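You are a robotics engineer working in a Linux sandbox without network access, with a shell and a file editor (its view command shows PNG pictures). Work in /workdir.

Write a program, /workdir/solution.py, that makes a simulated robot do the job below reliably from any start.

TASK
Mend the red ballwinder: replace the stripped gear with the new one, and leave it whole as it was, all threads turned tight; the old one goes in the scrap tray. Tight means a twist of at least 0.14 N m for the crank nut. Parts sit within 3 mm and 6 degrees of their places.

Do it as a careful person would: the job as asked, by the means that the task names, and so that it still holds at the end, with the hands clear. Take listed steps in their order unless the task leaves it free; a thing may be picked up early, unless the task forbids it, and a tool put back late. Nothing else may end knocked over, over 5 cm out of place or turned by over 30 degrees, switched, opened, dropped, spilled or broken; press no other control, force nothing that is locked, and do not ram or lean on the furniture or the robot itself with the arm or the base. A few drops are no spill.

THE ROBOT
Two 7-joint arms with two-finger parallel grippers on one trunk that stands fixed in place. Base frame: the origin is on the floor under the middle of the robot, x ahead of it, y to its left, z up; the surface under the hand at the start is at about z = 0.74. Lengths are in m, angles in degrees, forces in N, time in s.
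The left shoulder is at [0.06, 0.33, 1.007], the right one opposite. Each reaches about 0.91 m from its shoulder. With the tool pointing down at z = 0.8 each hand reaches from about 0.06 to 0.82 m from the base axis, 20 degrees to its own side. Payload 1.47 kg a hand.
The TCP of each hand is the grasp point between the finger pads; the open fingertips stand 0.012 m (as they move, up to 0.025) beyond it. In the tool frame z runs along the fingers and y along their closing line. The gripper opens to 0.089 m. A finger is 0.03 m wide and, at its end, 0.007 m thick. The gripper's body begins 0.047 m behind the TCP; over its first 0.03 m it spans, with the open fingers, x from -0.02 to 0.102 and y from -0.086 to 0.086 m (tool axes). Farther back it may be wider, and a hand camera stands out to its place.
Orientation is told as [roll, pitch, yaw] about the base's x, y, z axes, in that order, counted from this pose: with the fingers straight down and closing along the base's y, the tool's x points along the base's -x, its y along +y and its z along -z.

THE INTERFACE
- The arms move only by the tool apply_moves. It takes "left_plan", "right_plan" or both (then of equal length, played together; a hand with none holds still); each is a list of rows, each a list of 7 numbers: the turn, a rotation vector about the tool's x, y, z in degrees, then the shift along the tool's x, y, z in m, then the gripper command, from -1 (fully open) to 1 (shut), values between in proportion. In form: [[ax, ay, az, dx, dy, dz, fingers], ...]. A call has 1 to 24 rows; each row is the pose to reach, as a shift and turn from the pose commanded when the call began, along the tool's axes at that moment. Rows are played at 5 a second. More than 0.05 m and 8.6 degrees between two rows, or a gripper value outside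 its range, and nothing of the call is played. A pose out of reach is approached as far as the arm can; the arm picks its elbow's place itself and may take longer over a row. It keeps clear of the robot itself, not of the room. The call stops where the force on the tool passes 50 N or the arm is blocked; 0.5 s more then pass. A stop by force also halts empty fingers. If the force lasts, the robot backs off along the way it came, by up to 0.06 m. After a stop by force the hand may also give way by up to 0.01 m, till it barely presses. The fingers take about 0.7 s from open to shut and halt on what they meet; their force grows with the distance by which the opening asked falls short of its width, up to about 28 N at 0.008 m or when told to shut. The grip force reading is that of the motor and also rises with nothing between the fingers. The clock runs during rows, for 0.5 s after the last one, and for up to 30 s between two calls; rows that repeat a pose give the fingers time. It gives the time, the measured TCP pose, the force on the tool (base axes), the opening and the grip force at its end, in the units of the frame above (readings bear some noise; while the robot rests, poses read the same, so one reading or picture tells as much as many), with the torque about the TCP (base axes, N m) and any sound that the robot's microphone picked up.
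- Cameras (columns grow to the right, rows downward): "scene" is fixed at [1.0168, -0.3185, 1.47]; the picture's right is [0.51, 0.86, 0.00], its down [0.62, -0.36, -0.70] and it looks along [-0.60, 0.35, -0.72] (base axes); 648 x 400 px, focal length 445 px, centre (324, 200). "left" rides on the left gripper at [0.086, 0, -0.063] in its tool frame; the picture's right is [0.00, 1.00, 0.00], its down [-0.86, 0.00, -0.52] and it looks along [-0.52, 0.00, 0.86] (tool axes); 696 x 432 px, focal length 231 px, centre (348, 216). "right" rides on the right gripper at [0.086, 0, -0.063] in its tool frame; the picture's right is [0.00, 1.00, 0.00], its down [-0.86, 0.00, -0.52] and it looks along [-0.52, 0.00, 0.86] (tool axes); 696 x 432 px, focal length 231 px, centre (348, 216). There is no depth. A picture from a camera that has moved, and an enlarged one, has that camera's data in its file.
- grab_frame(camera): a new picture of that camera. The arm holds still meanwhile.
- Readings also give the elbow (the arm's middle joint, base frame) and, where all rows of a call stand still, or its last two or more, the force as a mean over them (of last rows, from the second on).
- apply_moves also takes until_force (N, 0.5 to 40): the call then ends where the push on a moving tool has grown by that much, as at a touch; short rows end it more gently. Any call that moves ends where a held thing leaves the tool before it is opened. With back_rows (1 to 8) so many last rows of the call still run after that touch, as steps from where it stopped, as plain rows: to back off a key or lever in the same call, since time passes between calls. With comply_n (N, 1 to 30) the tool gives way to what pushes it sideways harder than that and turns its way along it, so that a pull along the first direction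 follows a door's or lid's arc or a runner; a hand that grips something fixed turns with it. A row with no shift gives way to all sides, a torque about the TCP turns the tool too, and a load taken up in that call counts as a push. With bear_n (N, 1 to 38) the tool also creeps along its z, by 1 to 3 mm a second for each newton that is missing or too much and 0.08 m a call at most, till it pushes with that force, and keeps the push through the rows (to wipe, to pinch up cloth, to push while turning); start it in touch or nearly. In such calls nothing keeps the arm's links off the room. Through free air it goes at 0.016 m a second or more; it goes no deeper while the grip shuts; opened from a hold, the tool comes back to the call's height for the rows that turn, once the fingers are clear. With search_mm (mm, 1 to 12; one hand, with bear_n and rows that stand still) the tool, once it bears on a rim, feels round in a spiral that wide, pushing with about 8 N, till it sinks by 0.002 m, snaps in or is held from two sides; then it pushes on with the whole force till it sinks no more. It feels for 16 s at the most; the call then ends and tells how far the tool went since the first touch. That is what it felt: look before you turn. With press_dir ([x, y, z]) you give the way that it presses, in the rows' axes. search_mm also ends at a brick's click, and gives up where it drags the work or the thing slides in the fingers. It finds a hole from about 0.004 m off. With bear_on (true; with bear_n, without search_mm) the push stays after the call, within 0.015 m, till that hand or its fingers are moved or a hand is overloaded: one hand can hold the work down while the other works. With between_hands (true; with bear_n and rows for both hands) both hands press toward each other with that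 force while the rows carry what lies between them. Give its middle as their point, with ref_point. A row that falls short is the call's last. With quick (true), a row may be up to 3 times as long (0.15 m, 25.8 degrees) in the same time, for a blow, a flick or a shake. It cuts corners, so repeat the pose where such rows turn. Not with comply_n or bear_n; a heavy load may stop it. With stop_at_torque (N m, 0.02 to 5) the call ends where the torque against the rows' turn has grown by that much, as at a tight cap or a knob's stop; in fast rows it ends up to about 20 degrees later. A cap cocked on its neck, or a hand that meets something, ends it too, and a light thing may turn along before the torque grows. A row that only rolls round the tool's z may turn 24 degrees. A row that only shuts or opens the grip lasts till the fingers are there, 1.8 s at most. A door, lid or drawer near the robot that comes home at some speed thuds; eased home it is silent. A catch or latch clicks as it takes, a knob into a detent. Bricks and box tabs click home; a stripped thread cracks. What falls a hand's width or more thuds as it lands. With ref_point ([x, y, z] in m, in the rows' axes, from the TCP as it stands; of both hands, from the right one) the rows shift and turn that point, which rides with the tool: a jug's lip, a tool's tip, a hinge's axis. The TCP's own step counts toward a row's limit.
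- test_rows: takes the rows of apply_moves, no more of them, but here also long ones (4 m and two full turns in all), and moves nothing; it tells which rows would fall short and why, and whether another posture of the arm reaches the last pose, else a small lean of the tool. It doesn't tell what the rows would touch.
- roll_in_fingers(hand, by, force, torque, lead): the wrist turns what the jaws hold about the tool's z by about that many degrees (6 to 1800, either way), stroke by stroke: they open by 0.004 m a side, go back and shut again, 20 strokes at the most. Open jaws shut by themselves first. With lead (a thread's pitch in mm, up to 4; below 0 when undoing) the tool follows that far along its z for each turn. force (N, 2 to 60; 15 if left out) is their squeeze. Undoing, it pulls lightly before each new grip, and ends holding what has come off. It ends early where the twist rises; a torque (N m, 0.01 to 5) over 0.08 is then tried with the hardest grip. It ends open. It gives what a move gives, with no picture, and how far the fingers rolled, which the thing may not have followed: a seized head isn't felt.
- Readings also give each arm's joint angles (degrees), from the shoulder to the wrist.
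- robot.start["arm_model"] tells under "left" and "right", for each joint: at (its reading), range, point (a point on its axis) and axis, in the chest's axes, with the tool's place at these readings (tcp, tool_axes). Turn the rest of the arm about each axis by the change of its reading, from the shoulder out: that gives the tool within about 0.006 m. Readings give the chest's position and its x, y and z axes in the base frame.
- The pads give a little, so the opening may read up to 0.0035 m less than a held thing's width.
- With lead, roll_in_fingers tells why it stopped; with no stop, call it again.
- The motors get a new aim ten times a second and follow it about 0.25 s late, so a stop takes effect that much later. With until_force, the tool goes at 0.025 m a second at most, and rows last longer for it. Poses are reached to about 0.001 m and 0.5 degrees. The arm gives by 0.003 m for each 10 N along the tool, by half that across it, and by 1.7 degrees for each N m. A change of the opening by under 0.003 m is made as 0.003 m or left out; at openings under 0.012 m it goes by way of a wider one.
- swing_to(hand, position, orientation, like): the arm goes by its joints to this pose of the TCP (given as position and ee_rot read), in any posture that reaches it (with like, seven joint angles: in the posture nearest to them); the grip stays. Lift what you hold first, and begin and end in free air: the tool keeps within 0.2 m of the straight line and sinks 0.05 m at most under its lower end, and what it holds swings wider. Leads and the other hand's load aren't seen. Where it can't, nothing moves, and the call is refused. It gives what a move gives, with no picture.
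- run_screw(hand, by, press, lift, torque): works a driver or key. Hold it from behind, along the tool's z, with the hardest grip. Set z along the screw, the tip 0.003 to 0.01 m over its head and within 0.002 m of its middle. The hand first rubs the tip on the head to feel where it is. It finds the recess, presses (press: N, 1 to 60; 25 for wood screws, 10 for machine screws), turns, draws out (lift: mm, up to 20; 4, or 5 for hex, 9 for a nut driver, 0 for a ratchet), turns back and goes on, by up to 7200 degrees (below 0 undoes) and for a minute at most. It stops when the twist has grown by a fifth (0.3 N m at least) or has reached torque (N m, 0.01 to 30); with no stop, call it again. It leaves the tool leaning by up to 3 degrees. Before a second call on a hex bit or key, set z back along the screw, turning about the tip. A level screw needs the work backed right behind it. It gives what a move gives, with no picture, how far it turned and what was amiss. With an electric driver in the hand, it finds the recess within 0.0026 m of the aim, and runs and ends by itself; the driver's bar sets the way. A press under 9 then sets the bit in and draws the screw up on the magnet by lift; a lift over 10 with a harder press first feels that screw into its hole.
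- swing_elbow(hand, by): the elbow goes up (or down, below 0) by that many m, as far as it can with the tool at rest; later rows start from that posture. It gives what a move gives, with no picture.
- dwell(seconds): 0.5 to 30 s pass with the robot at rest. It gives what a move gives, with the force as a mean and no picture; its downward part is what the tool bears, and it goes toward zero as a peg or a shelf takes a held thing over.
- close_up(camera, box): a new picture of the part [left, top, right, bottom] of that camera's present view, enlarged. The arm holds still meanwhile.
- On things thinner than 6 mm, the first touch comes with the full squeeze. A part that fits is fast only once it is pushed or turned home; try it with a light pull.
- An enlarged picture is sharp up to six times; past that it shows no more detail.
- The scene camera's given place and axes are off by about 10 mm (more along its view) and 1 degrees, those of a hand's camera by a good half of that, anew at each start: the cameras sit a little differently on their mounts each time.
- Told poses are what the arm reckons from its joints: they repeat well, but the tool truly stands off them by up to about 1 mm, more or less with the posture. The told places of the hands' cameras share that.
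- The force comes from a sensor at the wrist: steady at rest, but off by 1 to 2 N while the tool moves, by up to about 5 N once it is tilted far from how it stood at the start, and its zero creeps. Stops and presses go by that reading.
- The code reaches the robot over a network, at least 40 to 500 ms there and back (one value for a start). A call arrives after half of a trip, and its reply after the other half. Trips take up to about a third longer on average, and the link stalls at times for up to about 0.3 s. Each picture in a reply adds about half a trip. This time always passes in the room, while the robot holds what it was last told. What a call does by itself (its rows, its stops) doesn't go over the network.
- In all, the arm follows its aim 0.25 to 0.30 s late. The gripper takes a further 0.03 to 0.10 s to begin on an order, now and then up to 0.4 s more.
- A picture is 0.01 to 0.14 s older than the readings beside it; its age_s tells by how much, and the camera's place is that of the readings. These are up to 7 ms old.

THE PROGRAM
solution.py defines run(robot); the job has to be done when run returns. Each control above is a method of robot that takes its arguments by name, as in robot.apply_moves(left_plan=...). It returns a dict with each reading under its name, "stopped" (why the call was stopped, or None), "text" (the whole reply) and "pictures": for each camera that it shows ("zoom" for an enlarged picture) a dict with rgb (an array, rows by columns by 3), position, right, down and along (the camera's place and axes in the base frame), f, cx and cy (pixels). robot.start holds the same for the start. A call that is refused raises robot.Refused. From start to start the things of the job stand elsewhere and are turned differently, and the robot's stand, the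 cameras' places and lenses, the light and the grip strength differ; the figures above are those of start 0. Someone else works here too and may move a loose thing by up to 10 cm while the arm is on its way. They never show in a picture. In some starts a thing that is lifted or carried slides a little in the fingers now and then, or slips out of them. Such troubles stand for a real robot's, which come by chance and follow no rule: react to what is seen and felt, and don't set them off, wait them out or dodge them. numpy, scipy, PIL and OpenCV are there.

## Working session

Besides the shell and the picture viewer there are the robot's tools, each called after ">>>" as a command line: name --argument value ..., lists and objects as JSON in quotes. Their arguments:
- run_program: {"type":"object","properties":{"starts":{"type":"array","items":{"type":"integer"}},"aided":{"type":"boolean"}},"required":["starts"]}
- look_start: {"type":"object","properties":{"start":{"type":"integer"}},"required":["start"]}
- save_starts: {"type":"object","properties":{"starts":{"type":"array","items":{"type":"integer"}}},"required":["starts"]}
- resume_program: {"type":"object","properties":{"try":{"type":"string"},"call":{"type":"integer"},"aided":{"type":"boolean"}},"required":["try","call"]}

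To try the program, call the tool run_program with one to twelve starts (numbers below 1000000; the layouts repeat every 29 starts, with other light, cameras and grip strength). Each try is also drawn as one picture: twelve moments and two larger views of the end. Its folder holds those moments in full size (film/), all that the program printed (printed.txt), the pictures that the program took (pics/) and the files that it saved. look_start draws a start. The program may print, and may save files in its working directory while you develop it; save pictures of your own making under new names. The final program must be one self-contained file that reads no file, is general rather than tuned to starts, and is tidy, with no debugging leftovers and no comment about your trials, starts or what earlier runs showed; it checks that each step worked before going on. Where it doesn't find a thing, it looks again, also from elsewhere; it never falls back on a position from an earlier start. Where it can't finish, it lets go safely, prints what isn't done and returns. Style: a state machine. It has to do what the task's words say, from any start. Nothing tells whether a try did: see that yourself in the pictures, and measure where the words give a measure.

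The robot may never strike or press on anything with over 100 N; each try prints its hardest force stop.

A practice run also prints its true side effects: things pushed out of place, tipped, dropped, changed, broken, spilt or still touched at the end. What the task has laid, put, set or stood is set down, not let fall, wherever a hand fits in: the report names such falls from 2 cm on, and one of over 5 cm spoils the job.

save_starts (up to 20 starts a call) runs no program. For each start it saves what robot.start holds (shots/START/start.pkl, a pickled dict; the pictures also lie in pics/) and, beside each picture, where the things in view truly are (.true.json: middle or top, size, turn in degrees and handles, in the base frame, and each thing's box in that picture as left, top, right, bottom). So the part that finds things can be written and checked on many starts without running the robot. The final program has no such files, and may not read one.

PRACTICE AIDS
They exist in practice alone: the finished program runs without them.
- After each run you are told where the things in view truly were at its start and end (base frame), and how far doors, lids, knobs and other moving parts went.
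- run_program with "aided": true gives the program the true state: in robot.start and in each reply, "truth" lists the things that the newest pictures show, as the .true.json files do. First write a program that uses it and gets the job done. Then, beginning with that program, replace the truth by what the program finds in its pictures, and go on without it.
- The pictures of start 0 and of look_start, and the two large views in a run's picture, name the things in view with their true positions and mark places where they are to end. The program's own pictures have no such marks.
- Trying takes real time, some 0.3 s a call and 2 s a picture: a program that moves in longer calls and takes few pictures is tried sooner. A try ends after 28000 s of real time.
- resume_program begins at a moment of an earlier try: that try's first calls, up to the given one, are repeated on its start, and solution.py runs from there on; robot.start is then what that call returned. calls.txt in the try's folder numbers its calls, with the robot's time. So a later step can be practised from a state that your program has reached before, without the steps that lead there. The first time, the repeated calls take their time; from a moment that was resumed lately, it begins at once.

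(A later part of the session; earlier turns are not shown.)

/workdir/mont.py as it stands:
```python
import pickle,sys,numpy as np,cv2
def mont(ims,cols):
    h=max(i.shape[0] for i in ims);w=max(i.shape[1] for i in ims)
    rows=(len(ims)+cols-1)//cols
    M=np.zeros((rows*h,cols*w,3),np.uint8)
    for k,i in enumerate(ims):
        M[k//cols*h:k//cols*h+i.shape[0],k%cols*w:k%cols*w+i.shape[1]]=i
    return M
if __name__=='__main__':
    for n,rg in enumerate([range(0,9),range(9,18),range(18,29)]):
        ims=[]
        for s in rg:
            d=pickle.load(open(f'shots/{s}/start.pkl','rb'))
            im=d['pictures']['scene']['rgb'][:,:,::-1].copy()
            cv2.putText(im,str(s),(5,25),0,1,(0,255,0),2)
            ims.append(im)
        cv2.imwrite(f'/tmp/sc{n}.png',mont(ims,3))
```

View /tmp/sc0.png

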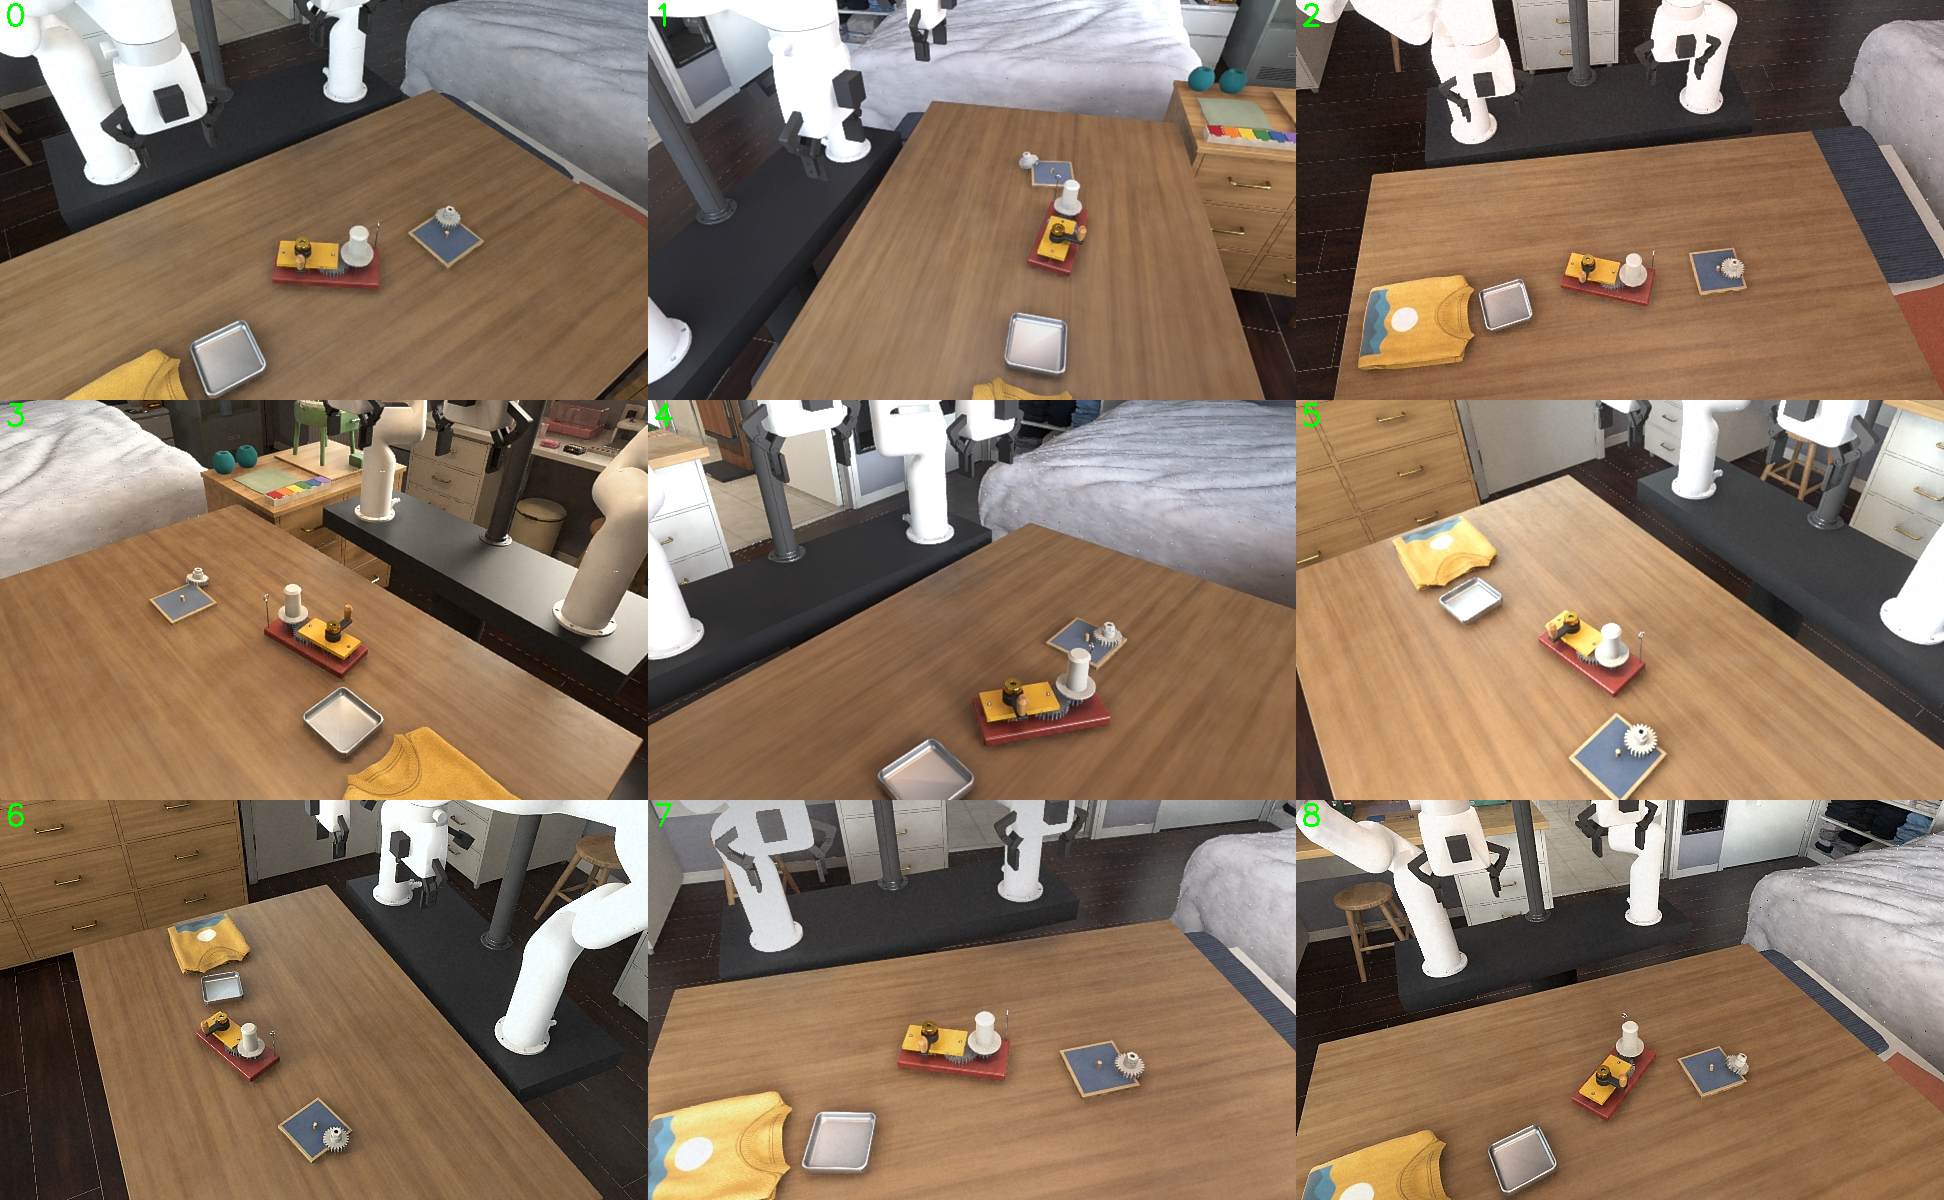

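```bash
mkdir -p /workdir/dev; cd /workdir; cat > dev/lib0.py <<'E'
import numpy as np, cv2, json, pickle
from scipy.spatial.transform import Rotation as Rot
R0=np.diag([-1.,1,-1])
def ori(yaw=0,pitch=0,roll=0):
    return Rot.from_euler('xyz',[roll,pitch,yaw],degrees=True).as_matrix()@R0
def rz(a): return Rot.from_euler('z',a,degrees=True).as_matrix()
def g_of(w): return float(np.clip(1-2*w/0.0888,-1,1))
class Bot:
    def __init__(s,robot):
        s.r=robot; s.last=robot.start; s.g={h:g_of(robot.start[h+'_gripper_width']) for h in ('left','right')}
        s.n=0
    def pos(s,h): return np.array(s.last[h+'_position'])
    def rot(s,h): return Rot.from_euler('xyz',s.last[h+'_ee_rot'],degrees=True).as_matrix()@R0
    def call(s,name,**k):
        r=getattr(s.r,name)(**k)
        if 'left_position' in r: s.last=r
        return r
    def show(s,h,tag=''):
        r=s.last
        print(tag,'t',r['time_s'],'p',r[h+'_position'],'r',r[h+'_ee_rot'],'F',r[h+'_wrist_force'],'T',r[h+'_wrist_torque'],'w',r[h+'_gripper_width'],'gf',r[h+'_grasp_force'],'q',r[h+'_joint angles'],'stop',r['stopped'])
    def move(s,h,p=None,R=None,w=None,step=0.04,astep=8,hold=0,**k):
        p0,Ra=s.pos(h),s.rot(h)
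        p=p0 if p is None else np.array(p,float); R=Ra if R is None else R
        if w is not None: s.g[h]=g_of(w)
        d=Ra.T@(p-p0); a=Rot.from_matrix(Ra.T@R).as_rotvec(degrees=True)
        n=int(max(1,np.ceil(np.linalg.norm(d)/step),np.ceil(np.linalg.norm(a)/astep)))
        if n+hold>24:
            f=(24-hold)/n*0.99
            r=s.move(h,p0+(p-p0)*f,Ra@Rot.from_rotvec(a*f,degrees=True).as_matrix(),w,step,astep,0,**k)
            if r['stopped']: return r
            return s.move(h,p,R,w,step,astep,hold,**k)
        rows=[[*(a*i/n),*(d*i/n),s.g[h]] for i in range(1,n+1)]
        rows+= [rows[-1]]*hold
        rows=[[float(x) for x in r] for r in rows]
        return s.call('apply_moves',**{h+'_plan':rows},**k)
    def pic(s,cam,tag=None):
        r=s.r.grab_frame(camera=cam); p=r['pictures'][cam]
        if tag: s.save(p,tag)
        return p
    def zoom(s,cam,box,tag=None):
        r=s.r.close_up(camera=cam,box=[int(b) for b in box]); p=r['pictures']['zoom']
        if tag: s.save(p,tag)
        return p
    def save(s,p,tag):
        cv2.imwrite(f'my_{tag}.png',p['rgb'][:,:,::-1])
        pickle.dump({k:v for k,v in p.items()},open(f'my_{tag}.pkl','wb'))
def proj(p,X):
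    d=np.asarray(X,float)-p['position']
    z=d@p['along']
    return np.stack([p['cx']+p['f']*(d@p['right'])/z,p['cy']+p['f']*(d@p['down'])/z],-1)
def truth(r):
    T={}
    t=r['truth']
    if isinstance(t,dict): t=t.get('things',t)
    for x in t:
        if 'centre' in x: T[x['name']]=x
    return T
E
cat > dev/e1.py <<'E'
def run(robot):
    b=Bot(robot)
    print(robot.start['truth'])
    T=truth(robot.start)
    nut=np.array(T['crank nut']['centre']); yaw=T['crank nut']['yaw']
    ng=np.array(T['new gear']['centre'])
    b.move('left',[0.35,0.35,1.05])
    h='right'
    def look(h,X,tag,dist,yaw,pitch,half=0.05):
        R=ori(yaw,pitch)
        along=R@np.array([-0.517,0,0.856])
        cam=X-along*dist
        p=cam-R@np.array([0.086,0,-0.063])
        r=b.move(h,p,R); b.show(h,tag)
        P=b.pic(h,tag+'_full')
        u=proj(P,X); k=half/dist*P['f']
        Z=b.zoom(h,[max(0,u[0]-k*1.5),max(0,u[1]-k),min(696,u[0]+k*1.5),min(432,u[1]+k)],tag)
        print({k:(v if k!='rgb' else v.shape) for k,v in Z.items()})
        return r
    r=look(h,nut,'a',0.2,0,0); print(r['text']); print(r.keys()); print(r['pictures'].keys())
    look(h,nut,'b',0.18,0,31)
    look(h,nut,'c',0.2,yaw-90,-20)
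    look(h,nut,'d',0.2,yaw,-20)
    b.move(h,[0.4,-0.3,1.05],ori())
    look('left',ng,'e',0.2,0,0)
    look('left',ng,'f',0.2,0,31)
E
cat dev/lib0.py dev/e1.py > solution.py
```

```text
(no output)
```

>>> run_program --starts '[0]' --aided true

```text
start 0: the program ran to its end; ended at 22 s after 20 calls; force stops 0; side effects: none; picture: runs/004_start0/film.png
truly, at the start (base frame, m): ballwinder base middle [0.572, -0.045, 0.798], turned 55.0 degrees; new gear middle [0.601, 0.236, 0.765], turned -50.0 degrees; gear guard middle [0.552, -0.074, 0.78], turned 55.0 degrees; ballwinder crank middle [0.562, -0.092, 0.81], turned 55.0 degrees; crank nut middle [0.547, -0.082, 0.81], turned 55.0 degrees; scrap tray top [0.648, -0.279, 0.744], turned 88.0 degrees; scrap tray middle [0.648, -0.279, 0.75], turned 88.0 degrees; small yellow t-shirt middle [0.678, -0.47, 0.751], its own corners (two of the hem, then the upper outer ends) [[0.644, -0.363, 0.754], [0.72, -0.359, 0.748], [0.743, -0.436, 0.749], [0.611, -0.444, 0.751]], the middle of its top edge [0.667, -0.359, 0.75], 27% lying open
truly, at the end (base frame, m): ballwinder base middle [0.572, -0.045, 0.798], turned 55.0 degrees; new gear middle [0.601, 0.236, 0.765], turned -50.0 degrees; gear guard middle [0.552, -0.074, 0.78], turned 55.0 degrees; ballwinder crank middle [0.562, -0.092, 0.81], turned 55.0 degrees; crank nut middle [0.547, -0.082, 0.81], turned 55.0 degrees; scrap tray top [0.648, -0.279, 0.744], turned 88.0 degrees; repair board middle [0.635, 0.203, 0.751], turned 96.0 degrees; scrap tray middle [0.648, -0.279, 0.75], turned 88.0 degrees; small yellow t-shirt middle [0.678, -0.47, 0.751], its own corners (two of the hem, then the upper outer ends) [[0.644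, -0.363, 0.754], [0.72, -0.359, 0.748], [0.743, -0.436, 0.749], [0.611, -0.444, 0.751]], the middle of its top edge [0.667, -0.359, 0.75], 27% lying open
t_grasp_force', 'left_joint angles', 'left_elbow', 'right_position', 'right_ee_rot', 'right_wrist_force', 'right_wrist_torque', 'right_gripper_width', 'right_grasp_force', 'right_joint angles', 'right_elbow', "right joints allow a turn about the tool's z of", 'chest position', 'chest axes', 'truth', 'pictures'])
dict_keys([])
b t 6.1 p [0.582, -0.0822, 0.8939] r [0.2, 28.0, 0.4] F [0.1, 0.0, -0.3] T [0.05, 0.04, -0.01] w 0.0888 gf 0.1 q [175.2, -71.5, -103.6, 46.8, -47.8, 113.9, -135.2] stop None
{'position': array([ 0.5368, -0.0842,  0.9906]), 'right': array([-0.0024,  1.    ,  0.0021]), 'down': array([0.9986, 0.0023, 0.0518]), 'along': array([ 0.0518,  0.0022, -0.9986]), 'f': 780.8, 'cx': 341.2, 'cy': 219.4, 'age_s': 0.084, 'rgb': (432, 696, 3)}
c t 9.1 p [0.5039, -0.051, 0.9061] r [0.1, -20.1, -35.2] F [0.2, -0.2, 0.3] T [0.04, 0.04, 0.0] w 0.0888 gf 0.1 q [150.9, -43.3, -95.9, 112.7, -66.2, 77.0, -66.3] stop None
{'position': array([0.4192, 0.0066, 0.9371]), 'right': array([ 5.744e-01,  8.186e-01, -3.000e-04]), 'down': array([ 0.5138, -0.3602,  0.7787]), 'along': array([ 0.6373, -0.4474, -0.6275]), 'f': 861.6, 'cx': 346.1, 'cy': 223.4, 'age_s': 0.093, 'rgb': (432, 696, 3)}
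d t 12.9 p [0.5164, -0.1256, 0.9056] r [0.1, -20.1, 54.9] F [0.2, -0.1, -0.1] T [0.01, 0.06, 0.0] w 0.0888 gf 0.1 q [118.2, -69.7, -81.2, 127.1, -72.5, 64.8, -168.1] stop None
{'position': array([ 0.4586, -0.21  ,  0.9364]), 'right': array([-0.8184,  0.5746,  0.0019]), 'down': array([0.3619, 0.513 , 0.7784]), 'along': array([ 0.4462,  0.6377, -0.6278]), 'f': 869.1, 'cx': 346.1, 'cy': 221.6, 'age_s': 0.079, 'rgb': (432, 696, 3)}
e t 18.8 p [0.5839, 0.2371, 0.8741] r [0.0, 0.0, 0.0] F [0.1, 0.4, 0.1] T [-0.06, 0.02, 0.0] w 0.0888 gf 0.1 q [28.7, 18.6, -20.3, 110.4, 8.0, 52.4, -175.4] stop None
{'position': array([0.4976, 0.2367, 0.9375]), 'right': array([-2.1e-03,  1.0e+00, -6.0e-04]), 'down': array([0.8561, 0.0021, 0.5168]), 'along': array([ 5.168e-01,  6.000e-04, -8.561e-01]), 'f': 861.6, 'cx': 353.6, 'cy': 219.7, 'age_s': 0.082, 'rgb': (432, 696, 3)}
f t 21.6 p [0.6386, 0.2356, 0.8668] r [0.1, 29.1, 0.0] F [-0.1, 0.8, -0.2] T [-0.09, 0.01, 0.06] w 0.0888 gf 0.1 q [9.2, 67.1, -6.4, 28.3, 9.1, 113.7, -173.3] stop None
{'position': array([0.5943, 0.2351, 0.9643]), 'right': array([-3.e-04,  1.e+00, -2.e-04]), 'down': array([9.993e-01, 3.000e-04, 3.640e-02]), 'along': array([ 3.640e-02, -1.000e-04, -9.993e-01]), 'f': 861.6, 'cx': 346.1, 'cy': 219.7, 'age_s': 0.075, 'rgb': (432, 696, 3)}
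```

```bash
cd /workdir; ls runs/004_start0 runs/004_start0/pics; cat runs/004_start0/printed.txt | head -40 | cut -c1-1500; cat runs/004_start0/calls.txt; cat > m.py <<'E'
import sys,cv2
from mont import mont
cols=int(sys.argv[1]); sc=float(sys.argv[2])
ims=[]
for f in sys.argv[3:]:
    i=cv2.imread(f)
    if i is None: continue
    i=cv2.resize(i,None,fx=sc,fy=sc,interpolation=cv2.INTER_AREA if sc<1 else cv2.INTER_CUBIC)
    cv2.putText(i,'/'.join(f.split('/')[-2:])[-34:],(3,14),0,0.5,(0,255,0),1); ims.append(i)
cv2.imwrite('/tmp/m.png',mont(ims,cols))
E
python3 m.py 2 1 runs/004_start0/my_?.png
```

```text
runs/004_start0:
calls.txt
film
film.png
my_a.pkl
my_a.png
my_a_full.pkl
my_a_full.png
my_b.pkl
my_b.png
my_b_full.pkl
my_b_full.png
my_c.pkl
my_c.png
my_c_full.pkl
my_c_full.png
my_d.pkl
my_d.png
my_d_full.pkl
my_d_full.png
my_e.pkl
my_e.png
my_e_full.pkl
my_e_full.png
my_f.pkl
my_f.png
my_f_full.pkl
my_f_full.png
pics
printed.txt
solution.py

runs/004_start0/pics:
000_left.json
000_left.png
000_right.json
000_right.png
000_scene.json
000_scene.png
003_right.json
003_right.png
004_zoom.json
004_zoom.png
007_right.json
007_right.png
008_zoom.json
008_zoom.png
010_right.json
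010_right.png
011_zoom.json
011_zoom.png
014_right.json
014_right.png
015_zoom.json
015_zoom.png
019_left.json
019_left.png
020_zoom.json
020_zoom.png
022_left.json
022_left.png
023_zoom.json
023_zoom.png
[{'name': 'ballwinder base', 'centre': [0.572, -0.045, 0.798], 'size': [0.2, 0.09, 0.116], 'yaw': 55.0, 'tilt': 0, 'foot_top_z': [0.74, 0.856]}, {'name': 'new gear', 'centre': [0.601, 0.236, 0.765], 'size': [0.049, 0.049, 0.032], 'yaw': -50.0, 'tilt': 0, 'foot_top_z': [0.749, 0.781]}, {'name': 'gear guard', 'centre': [0.552, -0.074, 0.78], 'size': [0.111, 0.054, 0.008], 'yaw': 55.0, 'tilt': 0, 'foot_top_z': [0.776, 0.784]}, {'name': 'ballwinder crank', 'centre': [0.562, -0.092, 0.81], 'size': [0.032, 0.07, 0.049], 'yaw': 55.0, 'tilt': 2, 'foot_top_z': [0.785, 0.836]}, {'name': 'crank nut', 'centre': [0.547, -0.082, 0.81], 'size': [0.026, 0.026, 0.015], 'yaw': 55.0, 'tilt': 0, 'foot_top_z': [0.803, 0.818]}, {'name': 'scrap tray', 'top': [0.648, -0.279, 0.744], 'size': [0.094, 0.094], 'yaw': 88.0}, {'name': 'scrap tray', 'centre': [0.648, -0.279, 0.75], 'size': [0.1, 0.1, 0.02], 'yaw': 88.0, 'tilt': 0, 'foot_top_z': [0.74, 0.76]}, {'name': 'small yellow t-shirt', 'centre': [0.678, -0.47, 0.751], 'corners': [[0.771, -0.362, 0.742], [0.579, -0.375, 0.76], [0.595, -0.571, 0.758], [0.772, -0.565, 0.756]], 'top_z': 0.774, 'own_corners': [[0.644, -0.363, 0.754], [0.72, -0.359, 0.748], [0.743, -0.436, 0.749], [0.611, -0.444, 0.751]], 'lies_open': 0.27, 'neck': [0.667, -0.359, 0.75]}]
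a t 4.1 p [0.5294, -0.0818, 0.9184] r [-0.1, 0.1, 0.0] F [0.3, 0.0, -0.1] T [0.0, 0.04, 0.01] w 0.0888 gf 0.1 q [149.2, -32.4, -110.1, 105.6, -33.4, 66.2, -129.4] stop None
{'position': array([ 0.4438, -0.0834,  0.9826]), 'right': array([-0.0018,  1.    , -0.001 ]), 'down': array([0.8558, 0.002 , 0.5174]), 'along': array([ 5.174e-01,  1.000e-04, -8.558e-01]), 'f': 869.1, 'cx': 344.2, 'cy': 221.6, 'age_s': 0.09, 'rgb': (432, 696, 3)}
time_s: 4.1
left_position: [0.3496, 0.3494, 1.0498]
left_ee_rot: [0.0, 0.0, 0.1]
left_wrist_force: [0.1, 0.3, -0.2]
left_wrist_torque: [-0.05, 0.01, 0.0]
left_gripper_width: 0.0888
left_grasp_force: 0.1
left_joint angles: [36.4, -44.0, -27.8, 135.2, -18.9, 85.5, -162.7]
left_elbow: [-0.062, 0.4512, 1.2499]
right_position: [0.5294, -0.0818, 0.9184]
right_ee_rot: [-0.1, 0.1, 0.0]
right_wrist_force: [0.3, 0.0, -0.1]
right_wrist_torque: [0.0, 0.04, 0.01]
right_gripper_width: 0.0888
right_grasp_force: 0.1
right_joint angles: [149.2, -32.4, -110.1, 105.6, -33.4, 66.2, -129.4]
right_elbow: [0.2332, -0.376, 1.2451]
right joints allow a turn about the tool's z of: [320.0, -60.0]
chest position: [0.0002, -0.0, 1.0069]
chest axes: [[1.0, 0.0001, 0.0], [-0.0001, 1.0, 0.0], [0.0, 0.0, 1.0]]
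dict_keys(['stopped', 'text', 'time_s', 'left_position', 'left_ee_rot', 'left_wrist_force', 'left_wrist_torque', 'left_gripper_width', 'left_grasp_force', 'left_joint angles', 'left_elbow', 'right_position', 'right_ee_rot', 'right_wrist_force', 'right_wrist_torque', 'right_gripper_width', 'right_grasp_force', 'right_joint angles', 'right_elbow', "right joints allow a turn about the tool's z of", 'chest position', 'chest axes', 'truth', 'pictures'])
dict_keys([])
b t 6.1 p [0.582, -0.0822, 0.8939] r [0.2, 28.0, 0.4] F [0.1, 0.0, -0.3] T [0.05, 0.04, -0.01] w 0.0888 gf 0.1 q [175.2, -71.5, -103.6, 46.8, -47.8, 113.9, -135.2] stop None
{'position': array([ 0.5368, -0.0842,  0.9906]), 'right': array([-0.0024,  1.    ,  0.0021]), 'down': array([0.9986, 0.0023, 0.0518]), 'along': array([ 0.0518,  0.0022, -0.9986]), 'f': 780.8, 'cx': 341.2, 'cy': 219.4, 'age_s': 0.084, 'rgb': (432, 696, 3)}
c t 9.1 p [0.5039, -0.051, 0.9061] r [0.1, -20.1, -35.2] F [0.2, -0.2, 0.3] T [0.04, 0.04, 0.0] w 0.0888 gf 0.1 q [150.9, -43.3, -95.9, 112.7, -66.2, 77.0, -66.3] stop None
{'position': array([0.4192, 0.0066, 0.9371]), 'right': array([ 5.744e-01,  8.186e-01, -3.000e-04]), 'down': array([ 0.5138, -0.3602,  0.7787]), 'along': array([ 0.6373, -0.4474, -0.6275]), 'f': 861.6, 'cx': 346.1, 'cy': 223.4, 'age_s': 0.093, 'rgb': (432, 696, 3)}
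d t 12.9 p [0.5164, -0.1256, 0.9056] r [0.1, -20.1, 54.9] F [0.2, -0.1, -0.1] T [0.01, 0.06, 0.0] w 0.0888 gf 0.1 q [118.2, -69.7, -81.2, 127.1, -72.5, 64.8, -168.1] stop None
{'position': array([ 0.4586, -0.21  ,  0.9364]), 'right': array([-0.8184,  0.5746,  0.0019]), 'down': array([0.3619, 0.513 , 0.7784]), 'along': array([ 0.4462,  0.6377, -0.6278]), 'f': 869.1, 'cx': 346.1, 'cy': 221.6, 'age_s': 0.079, 'rgb': (432, 696, 3)}
e t 18.8 p [0.5839, 0.2371, 0.8741] r [0.0, 0.0, 0.0] F [0.1, 0.4, 0.1] T [-0.06, 0.02, 0.0] w 0.0888 gf 0.1 q [28.7, 18.6, -20.3, 110.4, 8.0, 52.4, -175.4] stop None
{'position': array([0.4976, 0.2367, 0.9375]), 'right': array([-2.1e-03,  1.0e+00, -6.0e-04]), 'down': array([0.8561, 0.0021, 0.5168]), 'along': array([ 5.168e-01,  6.000e-04, -8.561e-01]), 'f': 861.6, 'cx': 353.6, 'cy': 219.7, 'age_s': 0.082, 'rgb': (432, 696, 3)}
f t 21.6 p [0.6386, 0.2356, 0.8668] r [0.1, 29.1, 0.0] F [-0.1, 0.8, -0.2] T [-0.09, 0.01, 0.06] w 0.0888 gf 0.1 q [9.2, 67.1, -6.4, 28.3, 9.1, 113.7, -173.3] stop None
{'position': array([0.5943, 0.2351, 0.9643]), 'right': array([-3.e-04,  1.e+00, -2.e-04]), 'down': array([9.993e-01, 3.000e-04, 3.640e-02]), 'along': array([ 3.640e-02, -1.000e-04, -9.993e-01]), 'f': 861.6, 'cx': 346.1, 'cy': 219.7, 'age_s': 0.075, 'rgb': (432, 696, 3)}
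1 2.0 s apply_moves
2 4.1 s apply_moves
3 4.2 s grab_frame
4 4.5 s close_up
5 6.1 s apply_moves
6 6.3 s grab_frame
7 6.5 s close_up
8 9.1 s apply_moves
9 9.3 s grab_frame
10 9.5 s close_up
11 12.9 s apply_moves
12 13.0 s grab_frame
13 13.3 s close_up
14 15.7 s apply_moves
15 18.8 s apply_moves
16 18.9 s grab_frame
17 19.2 s close_up
18 21.6 s apply_moves
19 21.8 s grab_frame
20 22.1 s close_up
```

View /tmp/m.png

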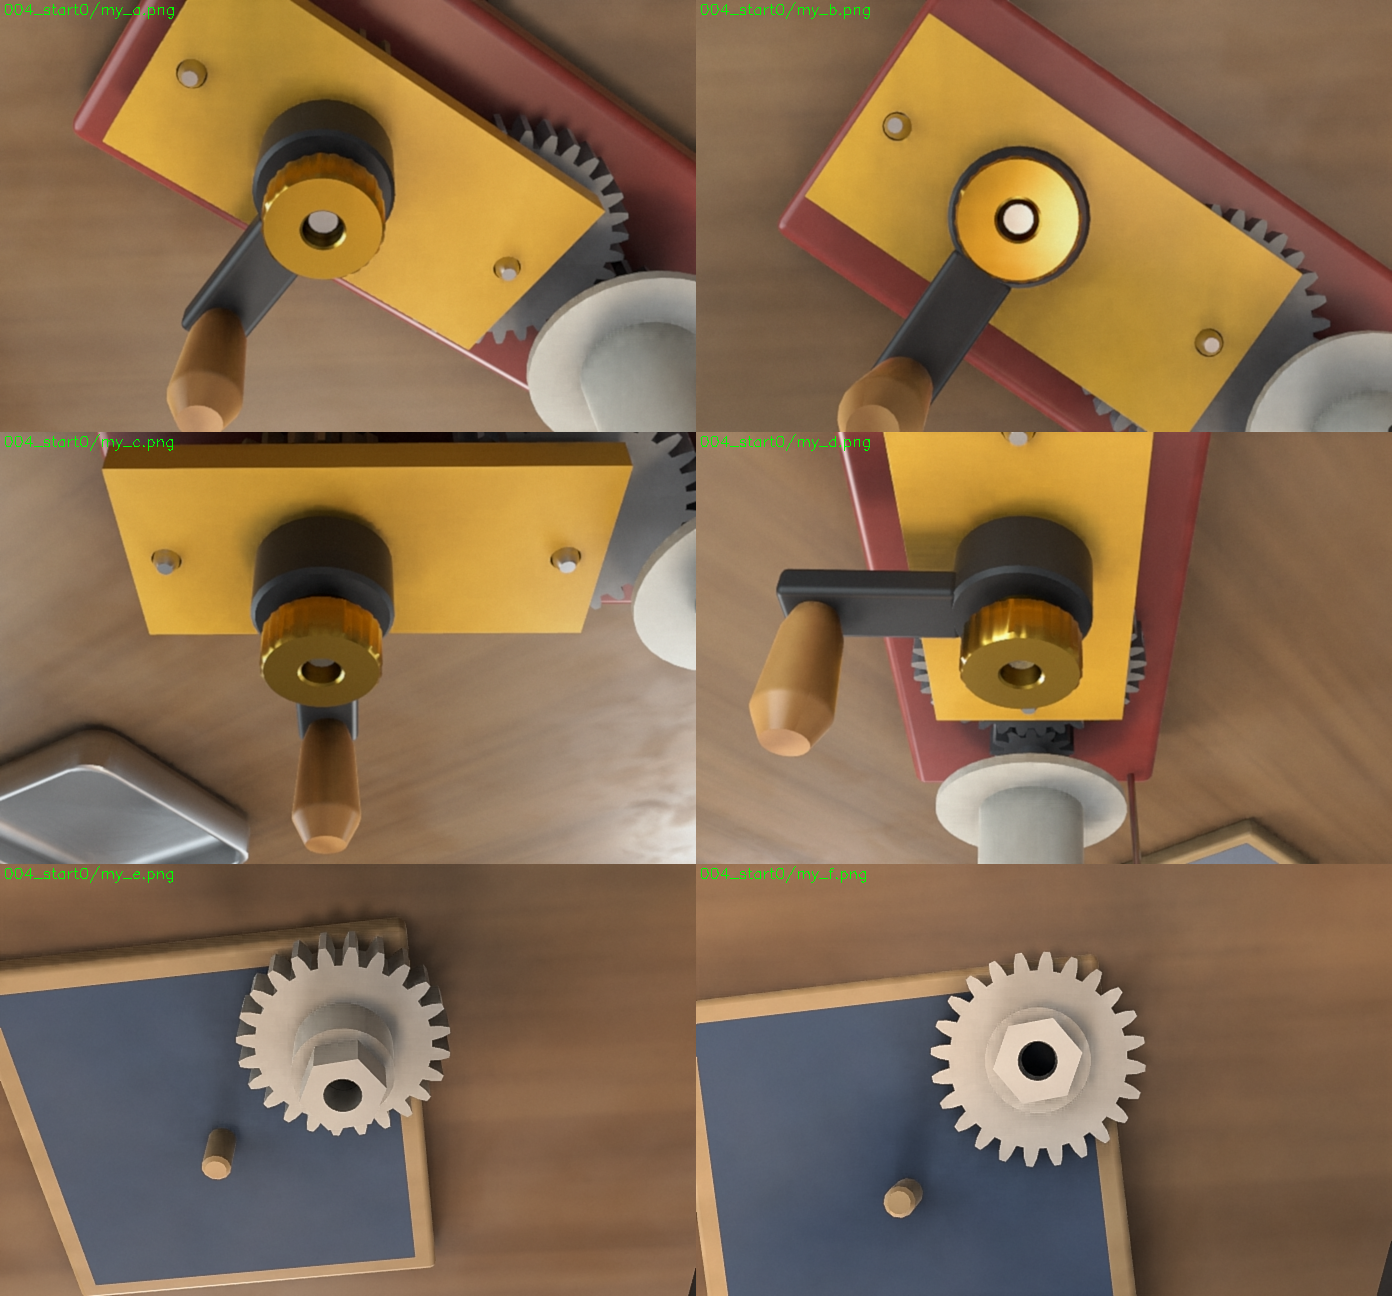

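```bash
cd /workdir; cat > dev/e2.py <<'E'
def run(robot):
    b=Bot(robot)
    T=truth(robot.start)
    nut=np.array(T['crank nut']['centre']); yaw=T['crank nut']['yaw']
    b.move('left',[0.35,0.35,1.05])
    h='right'
    for w in [0.0888,0.07,0.062,0.054,0.04,0.032,0.026,0.016,0.0]:
        b.move(h,[0.42,-0.1,0.775],ori(),w=w,hold=3)
        r=b.move(h,[0.42,-0.1,0.745],ori(),until_force=3,step=0.002)
        b.show(h,f'touch {w}')
        if w==0.0888: print(r['text'])
        r=b.call('dwell',seconds=0.5); b.show(h,'   ')
        b.move(h,[0.42,-0.1,0.775],ori())
    # side views of the right gripper
    b.move(h,[0.42,-0.1,0.85],ori(90),w=0.026)
    def look(h,X,tag,dist,yaw,pitch,half=0.05):
        R=ori(yaw,pitch)
        along=R@np.array([-0.517,0,0.856])
        cam=X-along*dist
        p=cam-R@np.array([0.086,0,-0.063])
        r=b.move(h,p,R); b.show(h,tag)
        P=b.pic(h,tag+'_full')
        u=proj(P,X); k=half/dist*P['f']
        Z=b.zoom(h,[max(0,u[0]-k*1.6),max(0,u[1]-k),min(696,u[0]+k*1.6),min(432,u[1]+k)],tag)
    b.move('left',[0.35,0.25,1.0],ori(-90))
    X=b.pos(h)+[0,0,0.02]
    look('left',X,'g26',0.3,-90,-55,0.07)
    for w in [0.0888,0.054]:
        b.move(h,w=w,hold=4)
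        look('left',X,f'g{int(w*1000)}',0.3,-90,-55,0.07)
    b.move(h,R=ori(0),w=0.026)
    look('left',X,'gs',0.3,-90,-55,0.07)
    b.move('left',[0.35,0.35,1.05],ori())
    b.move(h,[0.42,-0.1,0.95],ori(-35))
    C=np.array(T['ballwinder base']['centre'])
    look(h,C,'side',0.25,yaw-90,-48,0.07)
    look(h,nut-[0,0,0.025],'side2',0.22,yaw-90,-48,0.04)
E
cat dev/lib0.py dev/e2.py > solution.py
```

```text
(no output)
```

>>> run_program --starts '[0]' --aided true

```text
start 0: the program ran to its end; ended at 87 s after 62 calls; force stops 0; side effects: none; picture: runs/005_start0/film.png
truly, at the start (base frame, m): ballwinder base middle [0.572, -0.045, 0.798], turned 55.0 degrees; new gear middle [0.601, 0.236, 0.765], turned -50.0 degrees; gear guard middle [0.552, -0.074, 0.78], turned 55.0 degrees; ballwinder crank middle [0.562, -0.092, 0.81], turned 55.0 degrees; crank nut middle [0.547, -0.082, 0.81], turned 55.0 degrees; scrap tray top [0.648, -0.279, 0.744], turned 88.0 degrees; scrap tray middle [0.648, -0.279, 0.75], turned 88.0 degrees; small yellow t-shirt middle [0.678, -0.47, 0.751], its own corners (two of the hem, then the upper outer ends) [[0.644, -0.363, 0.754], [0.72, -0.359, 0.748], [0.743, -0.436, 0.749], [0.611, -0.444, 0.751]], the middle of its top edge [0.667, -0.359, 0.75], 27% lying open
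truly, at the end (base frame, m): ballwinder base middle [0.572, -0.045, 0.798], turned 55.0 degrees; new gear middle [0.601, 0.236, 0.765], turned -50.0 degrees; gear guard middle [0.552, -0.074, 0.78], turned 55.0 degrees; ballwinder crank middle [0.562, -0.092, 0.81], turned 55.0 degrees; crank nut middle [0.547, -0.082, 0.81], turned 55.0 degrees; stripped gear middle [0.547, -0.082, 0.779], turned 55.0 degrees; scrap tray top [0.648, -0.279, 0.744], turned 88.0 degrees; repair board middle [0.635, 0.203, 0.751], turned 96.0 degrees; scrap tray middle [0.648, -0.279, 0.75], turned 88.0 degrees
3, -32.6, -116.9, 134.6, -48.4, 40.1, -112.8] stop stopped in row 7 (right hand): the force on the tool changed by as much as was asked; the commanded pose now lies on the row's line, as far along as the tool got
    t 45.5 p [0.4196, -0.1005, 0.7652] r [-0.1, -0.1, -0.1] F [0.4, 0.1, 0.5] T [0.01, 0.05, -0.01] w 0.026 gf 0.0 q [147.3, -32.6, -116.9, 134.7, -48.4, 40.1, -112.8] stop None
touch 0.016 t 49.9 p [0.4201, -0.1003, 0.7653] r [-0.1, 0.0, 0.4] F [0.6, -0.5, 0.7] T [0.05, 0.07, 0.0] w 0.016 gf 0.1 q [147.1, -33.0, -116.6, 134.5, -48.9, 40.4, -113.1] stop stopped in row 7 (right hand): the force on the tool changed by as much as was asked; the commanded pose now lies on the row's line, as far along as the tool got
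    t 51.0 p [0.4201, -0.1003, 0.7653] r [-0.1, -0.1, 0.4] F [0.5, -0.3, 0.5] T [0.04, 0.06, 0.0] w 0.016 gf 0.0 q [147.1, -33.0, -116.6, 134.5, -48.9, 40.4, -113.1] stop None
touch 0.0 t 55.7 p [0.42, -0.1003, 0.7643] r [-0.1, 0.0, -0.1] F [0.9, -0.2, 0.5] T [0.0, 0.1, -0.01] w 0.0 gf 22.8 q [147.0, -33.4, -116.5, 134.4, -49.3, 40.6, -112.3] stop stopped in row 8 (right hand): the force on the tool changed by as much as was asked; the commanded pose now lies on the row's line, as far along as the tool got
    t 56.9 p [0.4199, -0.1002, 0.7643] r [-0.1, -0.1, 0.0] F [0.7, 0.1, 0.1] T [-0.01, 0.09, 0.0] w 0.0 gf 22.5 q [147.0, -33.4, -116.5, 134.5, -49.4, 40.6, -112.3] stop None
g26 t 64.9 p [0.3542, 0.2378, 0.9945] r [-0.1, -4.2, -90.0] F [0.1, 0.2, -0.3] T [-0.03, 0.01, -0.01] w 0.0888 gf 0.1 q [143.5, -115.7, -29.8, 132.3, -65.9, 146.4, -175.3] stop None
g88 t 68.4 p [0.3547, 0.2366, 0.9946] r [0.0, -4.1, -90.0] F [0.3, 0.1, 0.0] T [-0.01, 0.05, -0.01] w 0.0888 gf 0.1 q [143.6, -115.5, -29.9, 132.2, -66.1, 146.2, -175.3] stop None
g54 t 71.9 p [0.3552, 0.2354, 0.9944] r [-0.3, -4.6, -89.5] F [0.3, -0.2, 0.0] T [0.02, 0.05, -0.02] w 0.0888 gf 0.1 q [143.6, -115.7, -30.0, 132.1, -66.1, 145.9, -174.9] stop None
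gs t 76.2 p [0.3552, 0.2334, 0.9947] r [-0.1, -5.3, -89.5] F [0.2, -0.2, -0.3] T [0.02, 0.02, -0.01] w 0.0888 gf 0.1 q [143.6, -116.1, -29.8, 132.4, -66.4, 145.4, -175.0] stop None
side t 84.8 p [0.4579, 0.0349, 0.8667] r [-0.1, -47.8, -35.3] F [1.0, 0.1, -0.1] T [-0.04, 0.07, -0.09] w 0.026 gf 0.1 q [112.7, 44.3, -62.8, 113.2, -12.9, 46.4, -78.1] stop None
side2 t 86.4 p [0.4539, -0.0168, 0.848] r [-0.1, -47.9, -34.4] F [0.6, 0.3, 0.2] T [-0.03, 0.08, -0.09] w 0.026 gf 0.1 q [116.6, 41.4, -66.7, 125.1, -17.3, 37.8, -75.4] stop None
```

```bash
cd /workdir; cat runs/005_start0/printed.txt | cut -c1-200; python3 m.py 2 1 runs/005_start0/my_{g26,side,side2,side_full}.png
```

```text
touch 0.0888 t 8.5 p [0.4209, -0.1003, 0.7522] r [0.0, 0.0, 0.0] F [0.3, -0.3, 0.8] T [0.03, 0.03, -0.01] w 0.0888 gf 0.5 q [151.9, -32.1, -122.3, 134.5, -47.9, 37.2, -113.4] stop stopped in row 13 (r
time_s: 8.5
left_position: [0.3501, 0.3496, 1.0498]
left_ee_rot: [0.0, 0.0, 0.1]
left_wrist_force: [0.3, 0.5, -0.4]
left_wrist_torque: [-0.07, 0.05, 0.0]
left_gripper_width: 0.0888
left_grasp_force: 0.2
left_joint angles: [36.5, -43.9, -27.8, 135.1, -18.9, 85.5, -162.8]
left_elbow: [-0.062, 0.4502, 1.2499]
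right_position: [0.4209, -0.1003, 0.7522]
right_ee_rot: [0.0, 0.0, 0.0]
right_wrist_force: [0.3, -0.3, 0.8]
right_wrist_torque: [0.03, 0.03, -0.01]
right_gripper_width: 0.0888
right_grasp_force: 0.5
right_joint angles: [151.9, -32.1, -122.3, 134.5, -47.9, 37.2, -113.4]
right_elbow: [0.2391, -0.3749, 1.2401]
right joints allow a turn about the tool's z of: [300.0, -70.0]
chest position: [0.0002, -0.0, 1.0069]
chest axes: [[1.0, 0.0, 0.0], [0.0, 1.0, 0.0], [0.0, 0.0, 1.0]]
stopped in row 13 (right hand): the force on the tool changed by as much as was asked; the commanded pose now lies on the row's line, as far along as the tool got
    t 9.6 p [0.4209, -0.1003, 0.7522] r [0.0, 0.0, 0.0] F [0.2, -0.2, 0.5] T [0.04, 0.02, -0.01] w 0.0888 gf 0.1 q [151.9, -32.1, -122.3, 134.5, -47.9, 37.2, -113.4] stop None
touch 0.07 t 14.8 p [0.4199, -0.0998, 0.759] r [0.0, 0.0, 0.0] F [0.6, 0.0, 0.7] T [0.07, 0.08, 0.0] w 0.07 gf 0.7 q [150.2, -31.7, -120.2, 134.7, -47.4, 38.2, -113.7] stop stopped in row 11 (right ha
    t 16.0 p [0.4199, -0.0999, 0.759] r [0.0, 0.0, 0.0] F [0.5, -0.2, 0.6] T [0.08, 0.08, -0.01] w 0.07 gf 0.1 q [150.2, -31.7, -120.2, 134.7, -47.4, 38.1, -113.7] stop None
touch 0.062 t 21.0 p [0.4197, -0.0998, 0.7608] r [0.0, 0.0, 0.0] F [0.1, -0.4, 0.7] T [0.04, 0.05, -0.01] w 0.062 gf 0.2 q [149.4, -31.9, -119.2, 134.8, -47.6, 38.6, -113.5] stop stopped in row 10 (ri
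    t 22.1 p [0.4197, -0.0998, 0.7608] r [0.0, 0.0, 0.0] F [0.2, -0.3, 0.4] T [0.04, 0.08, 0.0] w 0.062 gf 0.0 q [149.4, -31.9, -119.2, 134.7, -47.6, 38.7, -113.5] stop None
touch 0.054 t 27.0 p [0.4199, -0.1002, 0.7624] r [0.2, 0.3, 0.0] F [0.0, -0.3, 0.5] T [0.02, 0.01, -0.01] w 0.054 gf 0.1 q [148.5, -32.3, -118.3, 134.6, -47.4, 39.2, -113.8] stop stopped in row 9 (rig
    t 28.1 p [0.4199, -0.1002, 0.7625] r [0.2, 0.3, 0.0] F [-0.1, -0.4, 0.4] T [0.01, -0.03, 0.0] w 0.054 gf 1.0 q [148.4, -32.3, -118.3, 134.6, -47.4, 39.2, -113.8] stop None
touch 0.04 t 32.7 p [0.4197, -0.0998, 0.7646] r [0.1, 0.3, 0.0] F [0.3, 0.0, 0.2] T [0.01, 0.07, -0.01] w 0.04 gf 0.0 q [147.9, -32.4, -117.6, 134.5, -47.5, 39.8, -113.7] stop stopped in row 7 (right 
    t 33.8 p [0.4198, -0.0999, 0.7646] r [0.1, 0.3, 0.0] F [0.3, 0.2, 0.1] T [0.01, 0.05, -0.01] w 0.04 gf 0.1 q [147.9, -32.4, -117.5, 134.5, -47.5, 39.8, -113.7] stop None
touch 0.032 t 38.6 p [0.4202, -0.0992, 0.765] r [-0.1, -0.1, 0.0] F [0.2, -0.2, 0.0] T [0.06, 0.04, 0.0] w 0.032 gf 0.0 q [147.9, -32.5, -117.3, 134.5, -48.2, 40.0, -113.0] stop stopped in row 8 (righ
    t 39.8 p [0.4201, -0.0994, 0.765] r [-0.1, -0.1, 0.0] F [0.2, -0.1, -0.1] T [0.03, 0.04, 0.0] w 0.032 gf 0.2 q [147.9, -32.4, -117.3, 134.5, -48.2, 40.0, -112.9] stop None
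touch 0.026 t 44.3 p [0.4197, -0.1004, 0.7652] r [-0.1, 0.0, -0.1] F [0.4, -0.1, 0.6] T [0.03, 0.07, 0.0] w 0.026 gf 0.1 q [147.3, -32.6, -116.9, 134.6, -48.4, 40.1, -112.8] stop stopped in row 7 (rig
    t 45.5 p [0.4196, -0.1005, 0.7652] r [-0.1, -0.1, -0.1] F [0.4, 0.1, 0.5] T [0.01, 0.05, -0.01] w 0.026 gf 0.0 q [147.3, -32.6, -116.9, 134.7, -48.4, 40.1, -112.8] stop None
touch 0.016 t 49.9 p [0.4201, -0.1003, 0.7653] r [-0.1, 0.0, 0.4] F [0.6, -0.5, 0.7] T [0.05, 0.07, 0.0] w 0.016 gf 0.1 q [147.1, -33.0, -116.6, 134.5, -48.9, 40.4, -113.1] stop stopped in row 7 (righ
    t 51.0 p [0.4201, -0.1003, 0.7653] r [-0.1, -0.1, 0.4] F [0.5, -0.3, 0.5] T [0.04, 0.06, 0.0] w 0.016 gf 0.0 q [147.1, -33.0, -116.6, 134.5, -48.9, 40.4, -113.1] stop None
touch 0.0 t 55.7 p [0.42, -0.1003, 0.7643] r [-0.1, 0.0, -0.1] F [0.9, -0.2, 0.5] T [0.0, 0.1, -0.01] w 0.0 gf 22.8 q [147.0, -33.4, -116.5, 134.4, -49.3, 40.6, -112.3] stop stopped in row 8 (right ha
    t 56.9 p [0.4199, -0.1002, 0.7643] r [-0.1, -0.1, 0.0] F [0.7, 0.1, 0.1] T [-0.01, 0.09, 0.0] w 0.0 gf 22.5 q [147.0, -33.4, -116.5, 134.5, -49.4, 40.6, -112.3] stop None
g26 t 64.9 p [0.3542, 0.2378, 0.9945] r [-0.1, -4.2, -90.0] F [0.1, 0.2, -0.3] T [-0.03, 0.01, -0.01] w 0.0888 gf 0.1 q [143.5, -115.7, -29.8, 132.3, -65.9, 146.4, -175.3] stop None
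g88 t 68.4 p [0.3547, 0.2366, 0.9946] r [0.0, -4.1, -90.0] F [0.3, 0.1, 0.0] T [-0.01, 0.05, -0.01] w 0.0888 gf 0.1 q [143.6, -115.5, -29.9, 132.2, -66.1, 146.2, -175.3] stop None
g54 t 71.9 p [0.3552, 0.2354, 0.9944] r [-0.3, -4.6, -89.5] F [0.3, -0.2, 0.0] T [0.02, 0.05, -0.02] w 0.0888 gf 0.1 q [143.6, -115.7, -30.0, 132.1, -66.1, 145.9, -174.9] stop None
gs t 76.2 p [0.3552, 0.2334, 0.9947] r [-0.1, -5.3, -89.5] F [0.2, -0.2, -0.3] T [0.02, 0.02, -0.01] w 0.0888 gf 0.1 q [143.6, -116.1, -29.8, 132.4, -66.4, 145.4, -175.0] stop None
side t 84.8 p [0.4579, 0.0349, 0.8667] r [-0.1, -47.8, -35.3] F [1.0, 0.1, -0.1] T [-0.04, 0.07, -0.09] w 0.026 gf 0.1 q [112.7, 44.3, -62.8, 113.2, -12.9, 46.4, -78.1] stop None
side2 t 86.4 p [0.4539, -0.0168, 0.848] r [-0.1, -47.9, -34.4] F [0.6, 0.3, 0.2] T [-0.03, 0.08, -0.09] w 0.026 gf 0.1 q [116.6, 41.4, -66.7, 125.1, -17.3, 37.8, -75.4] stop None
```

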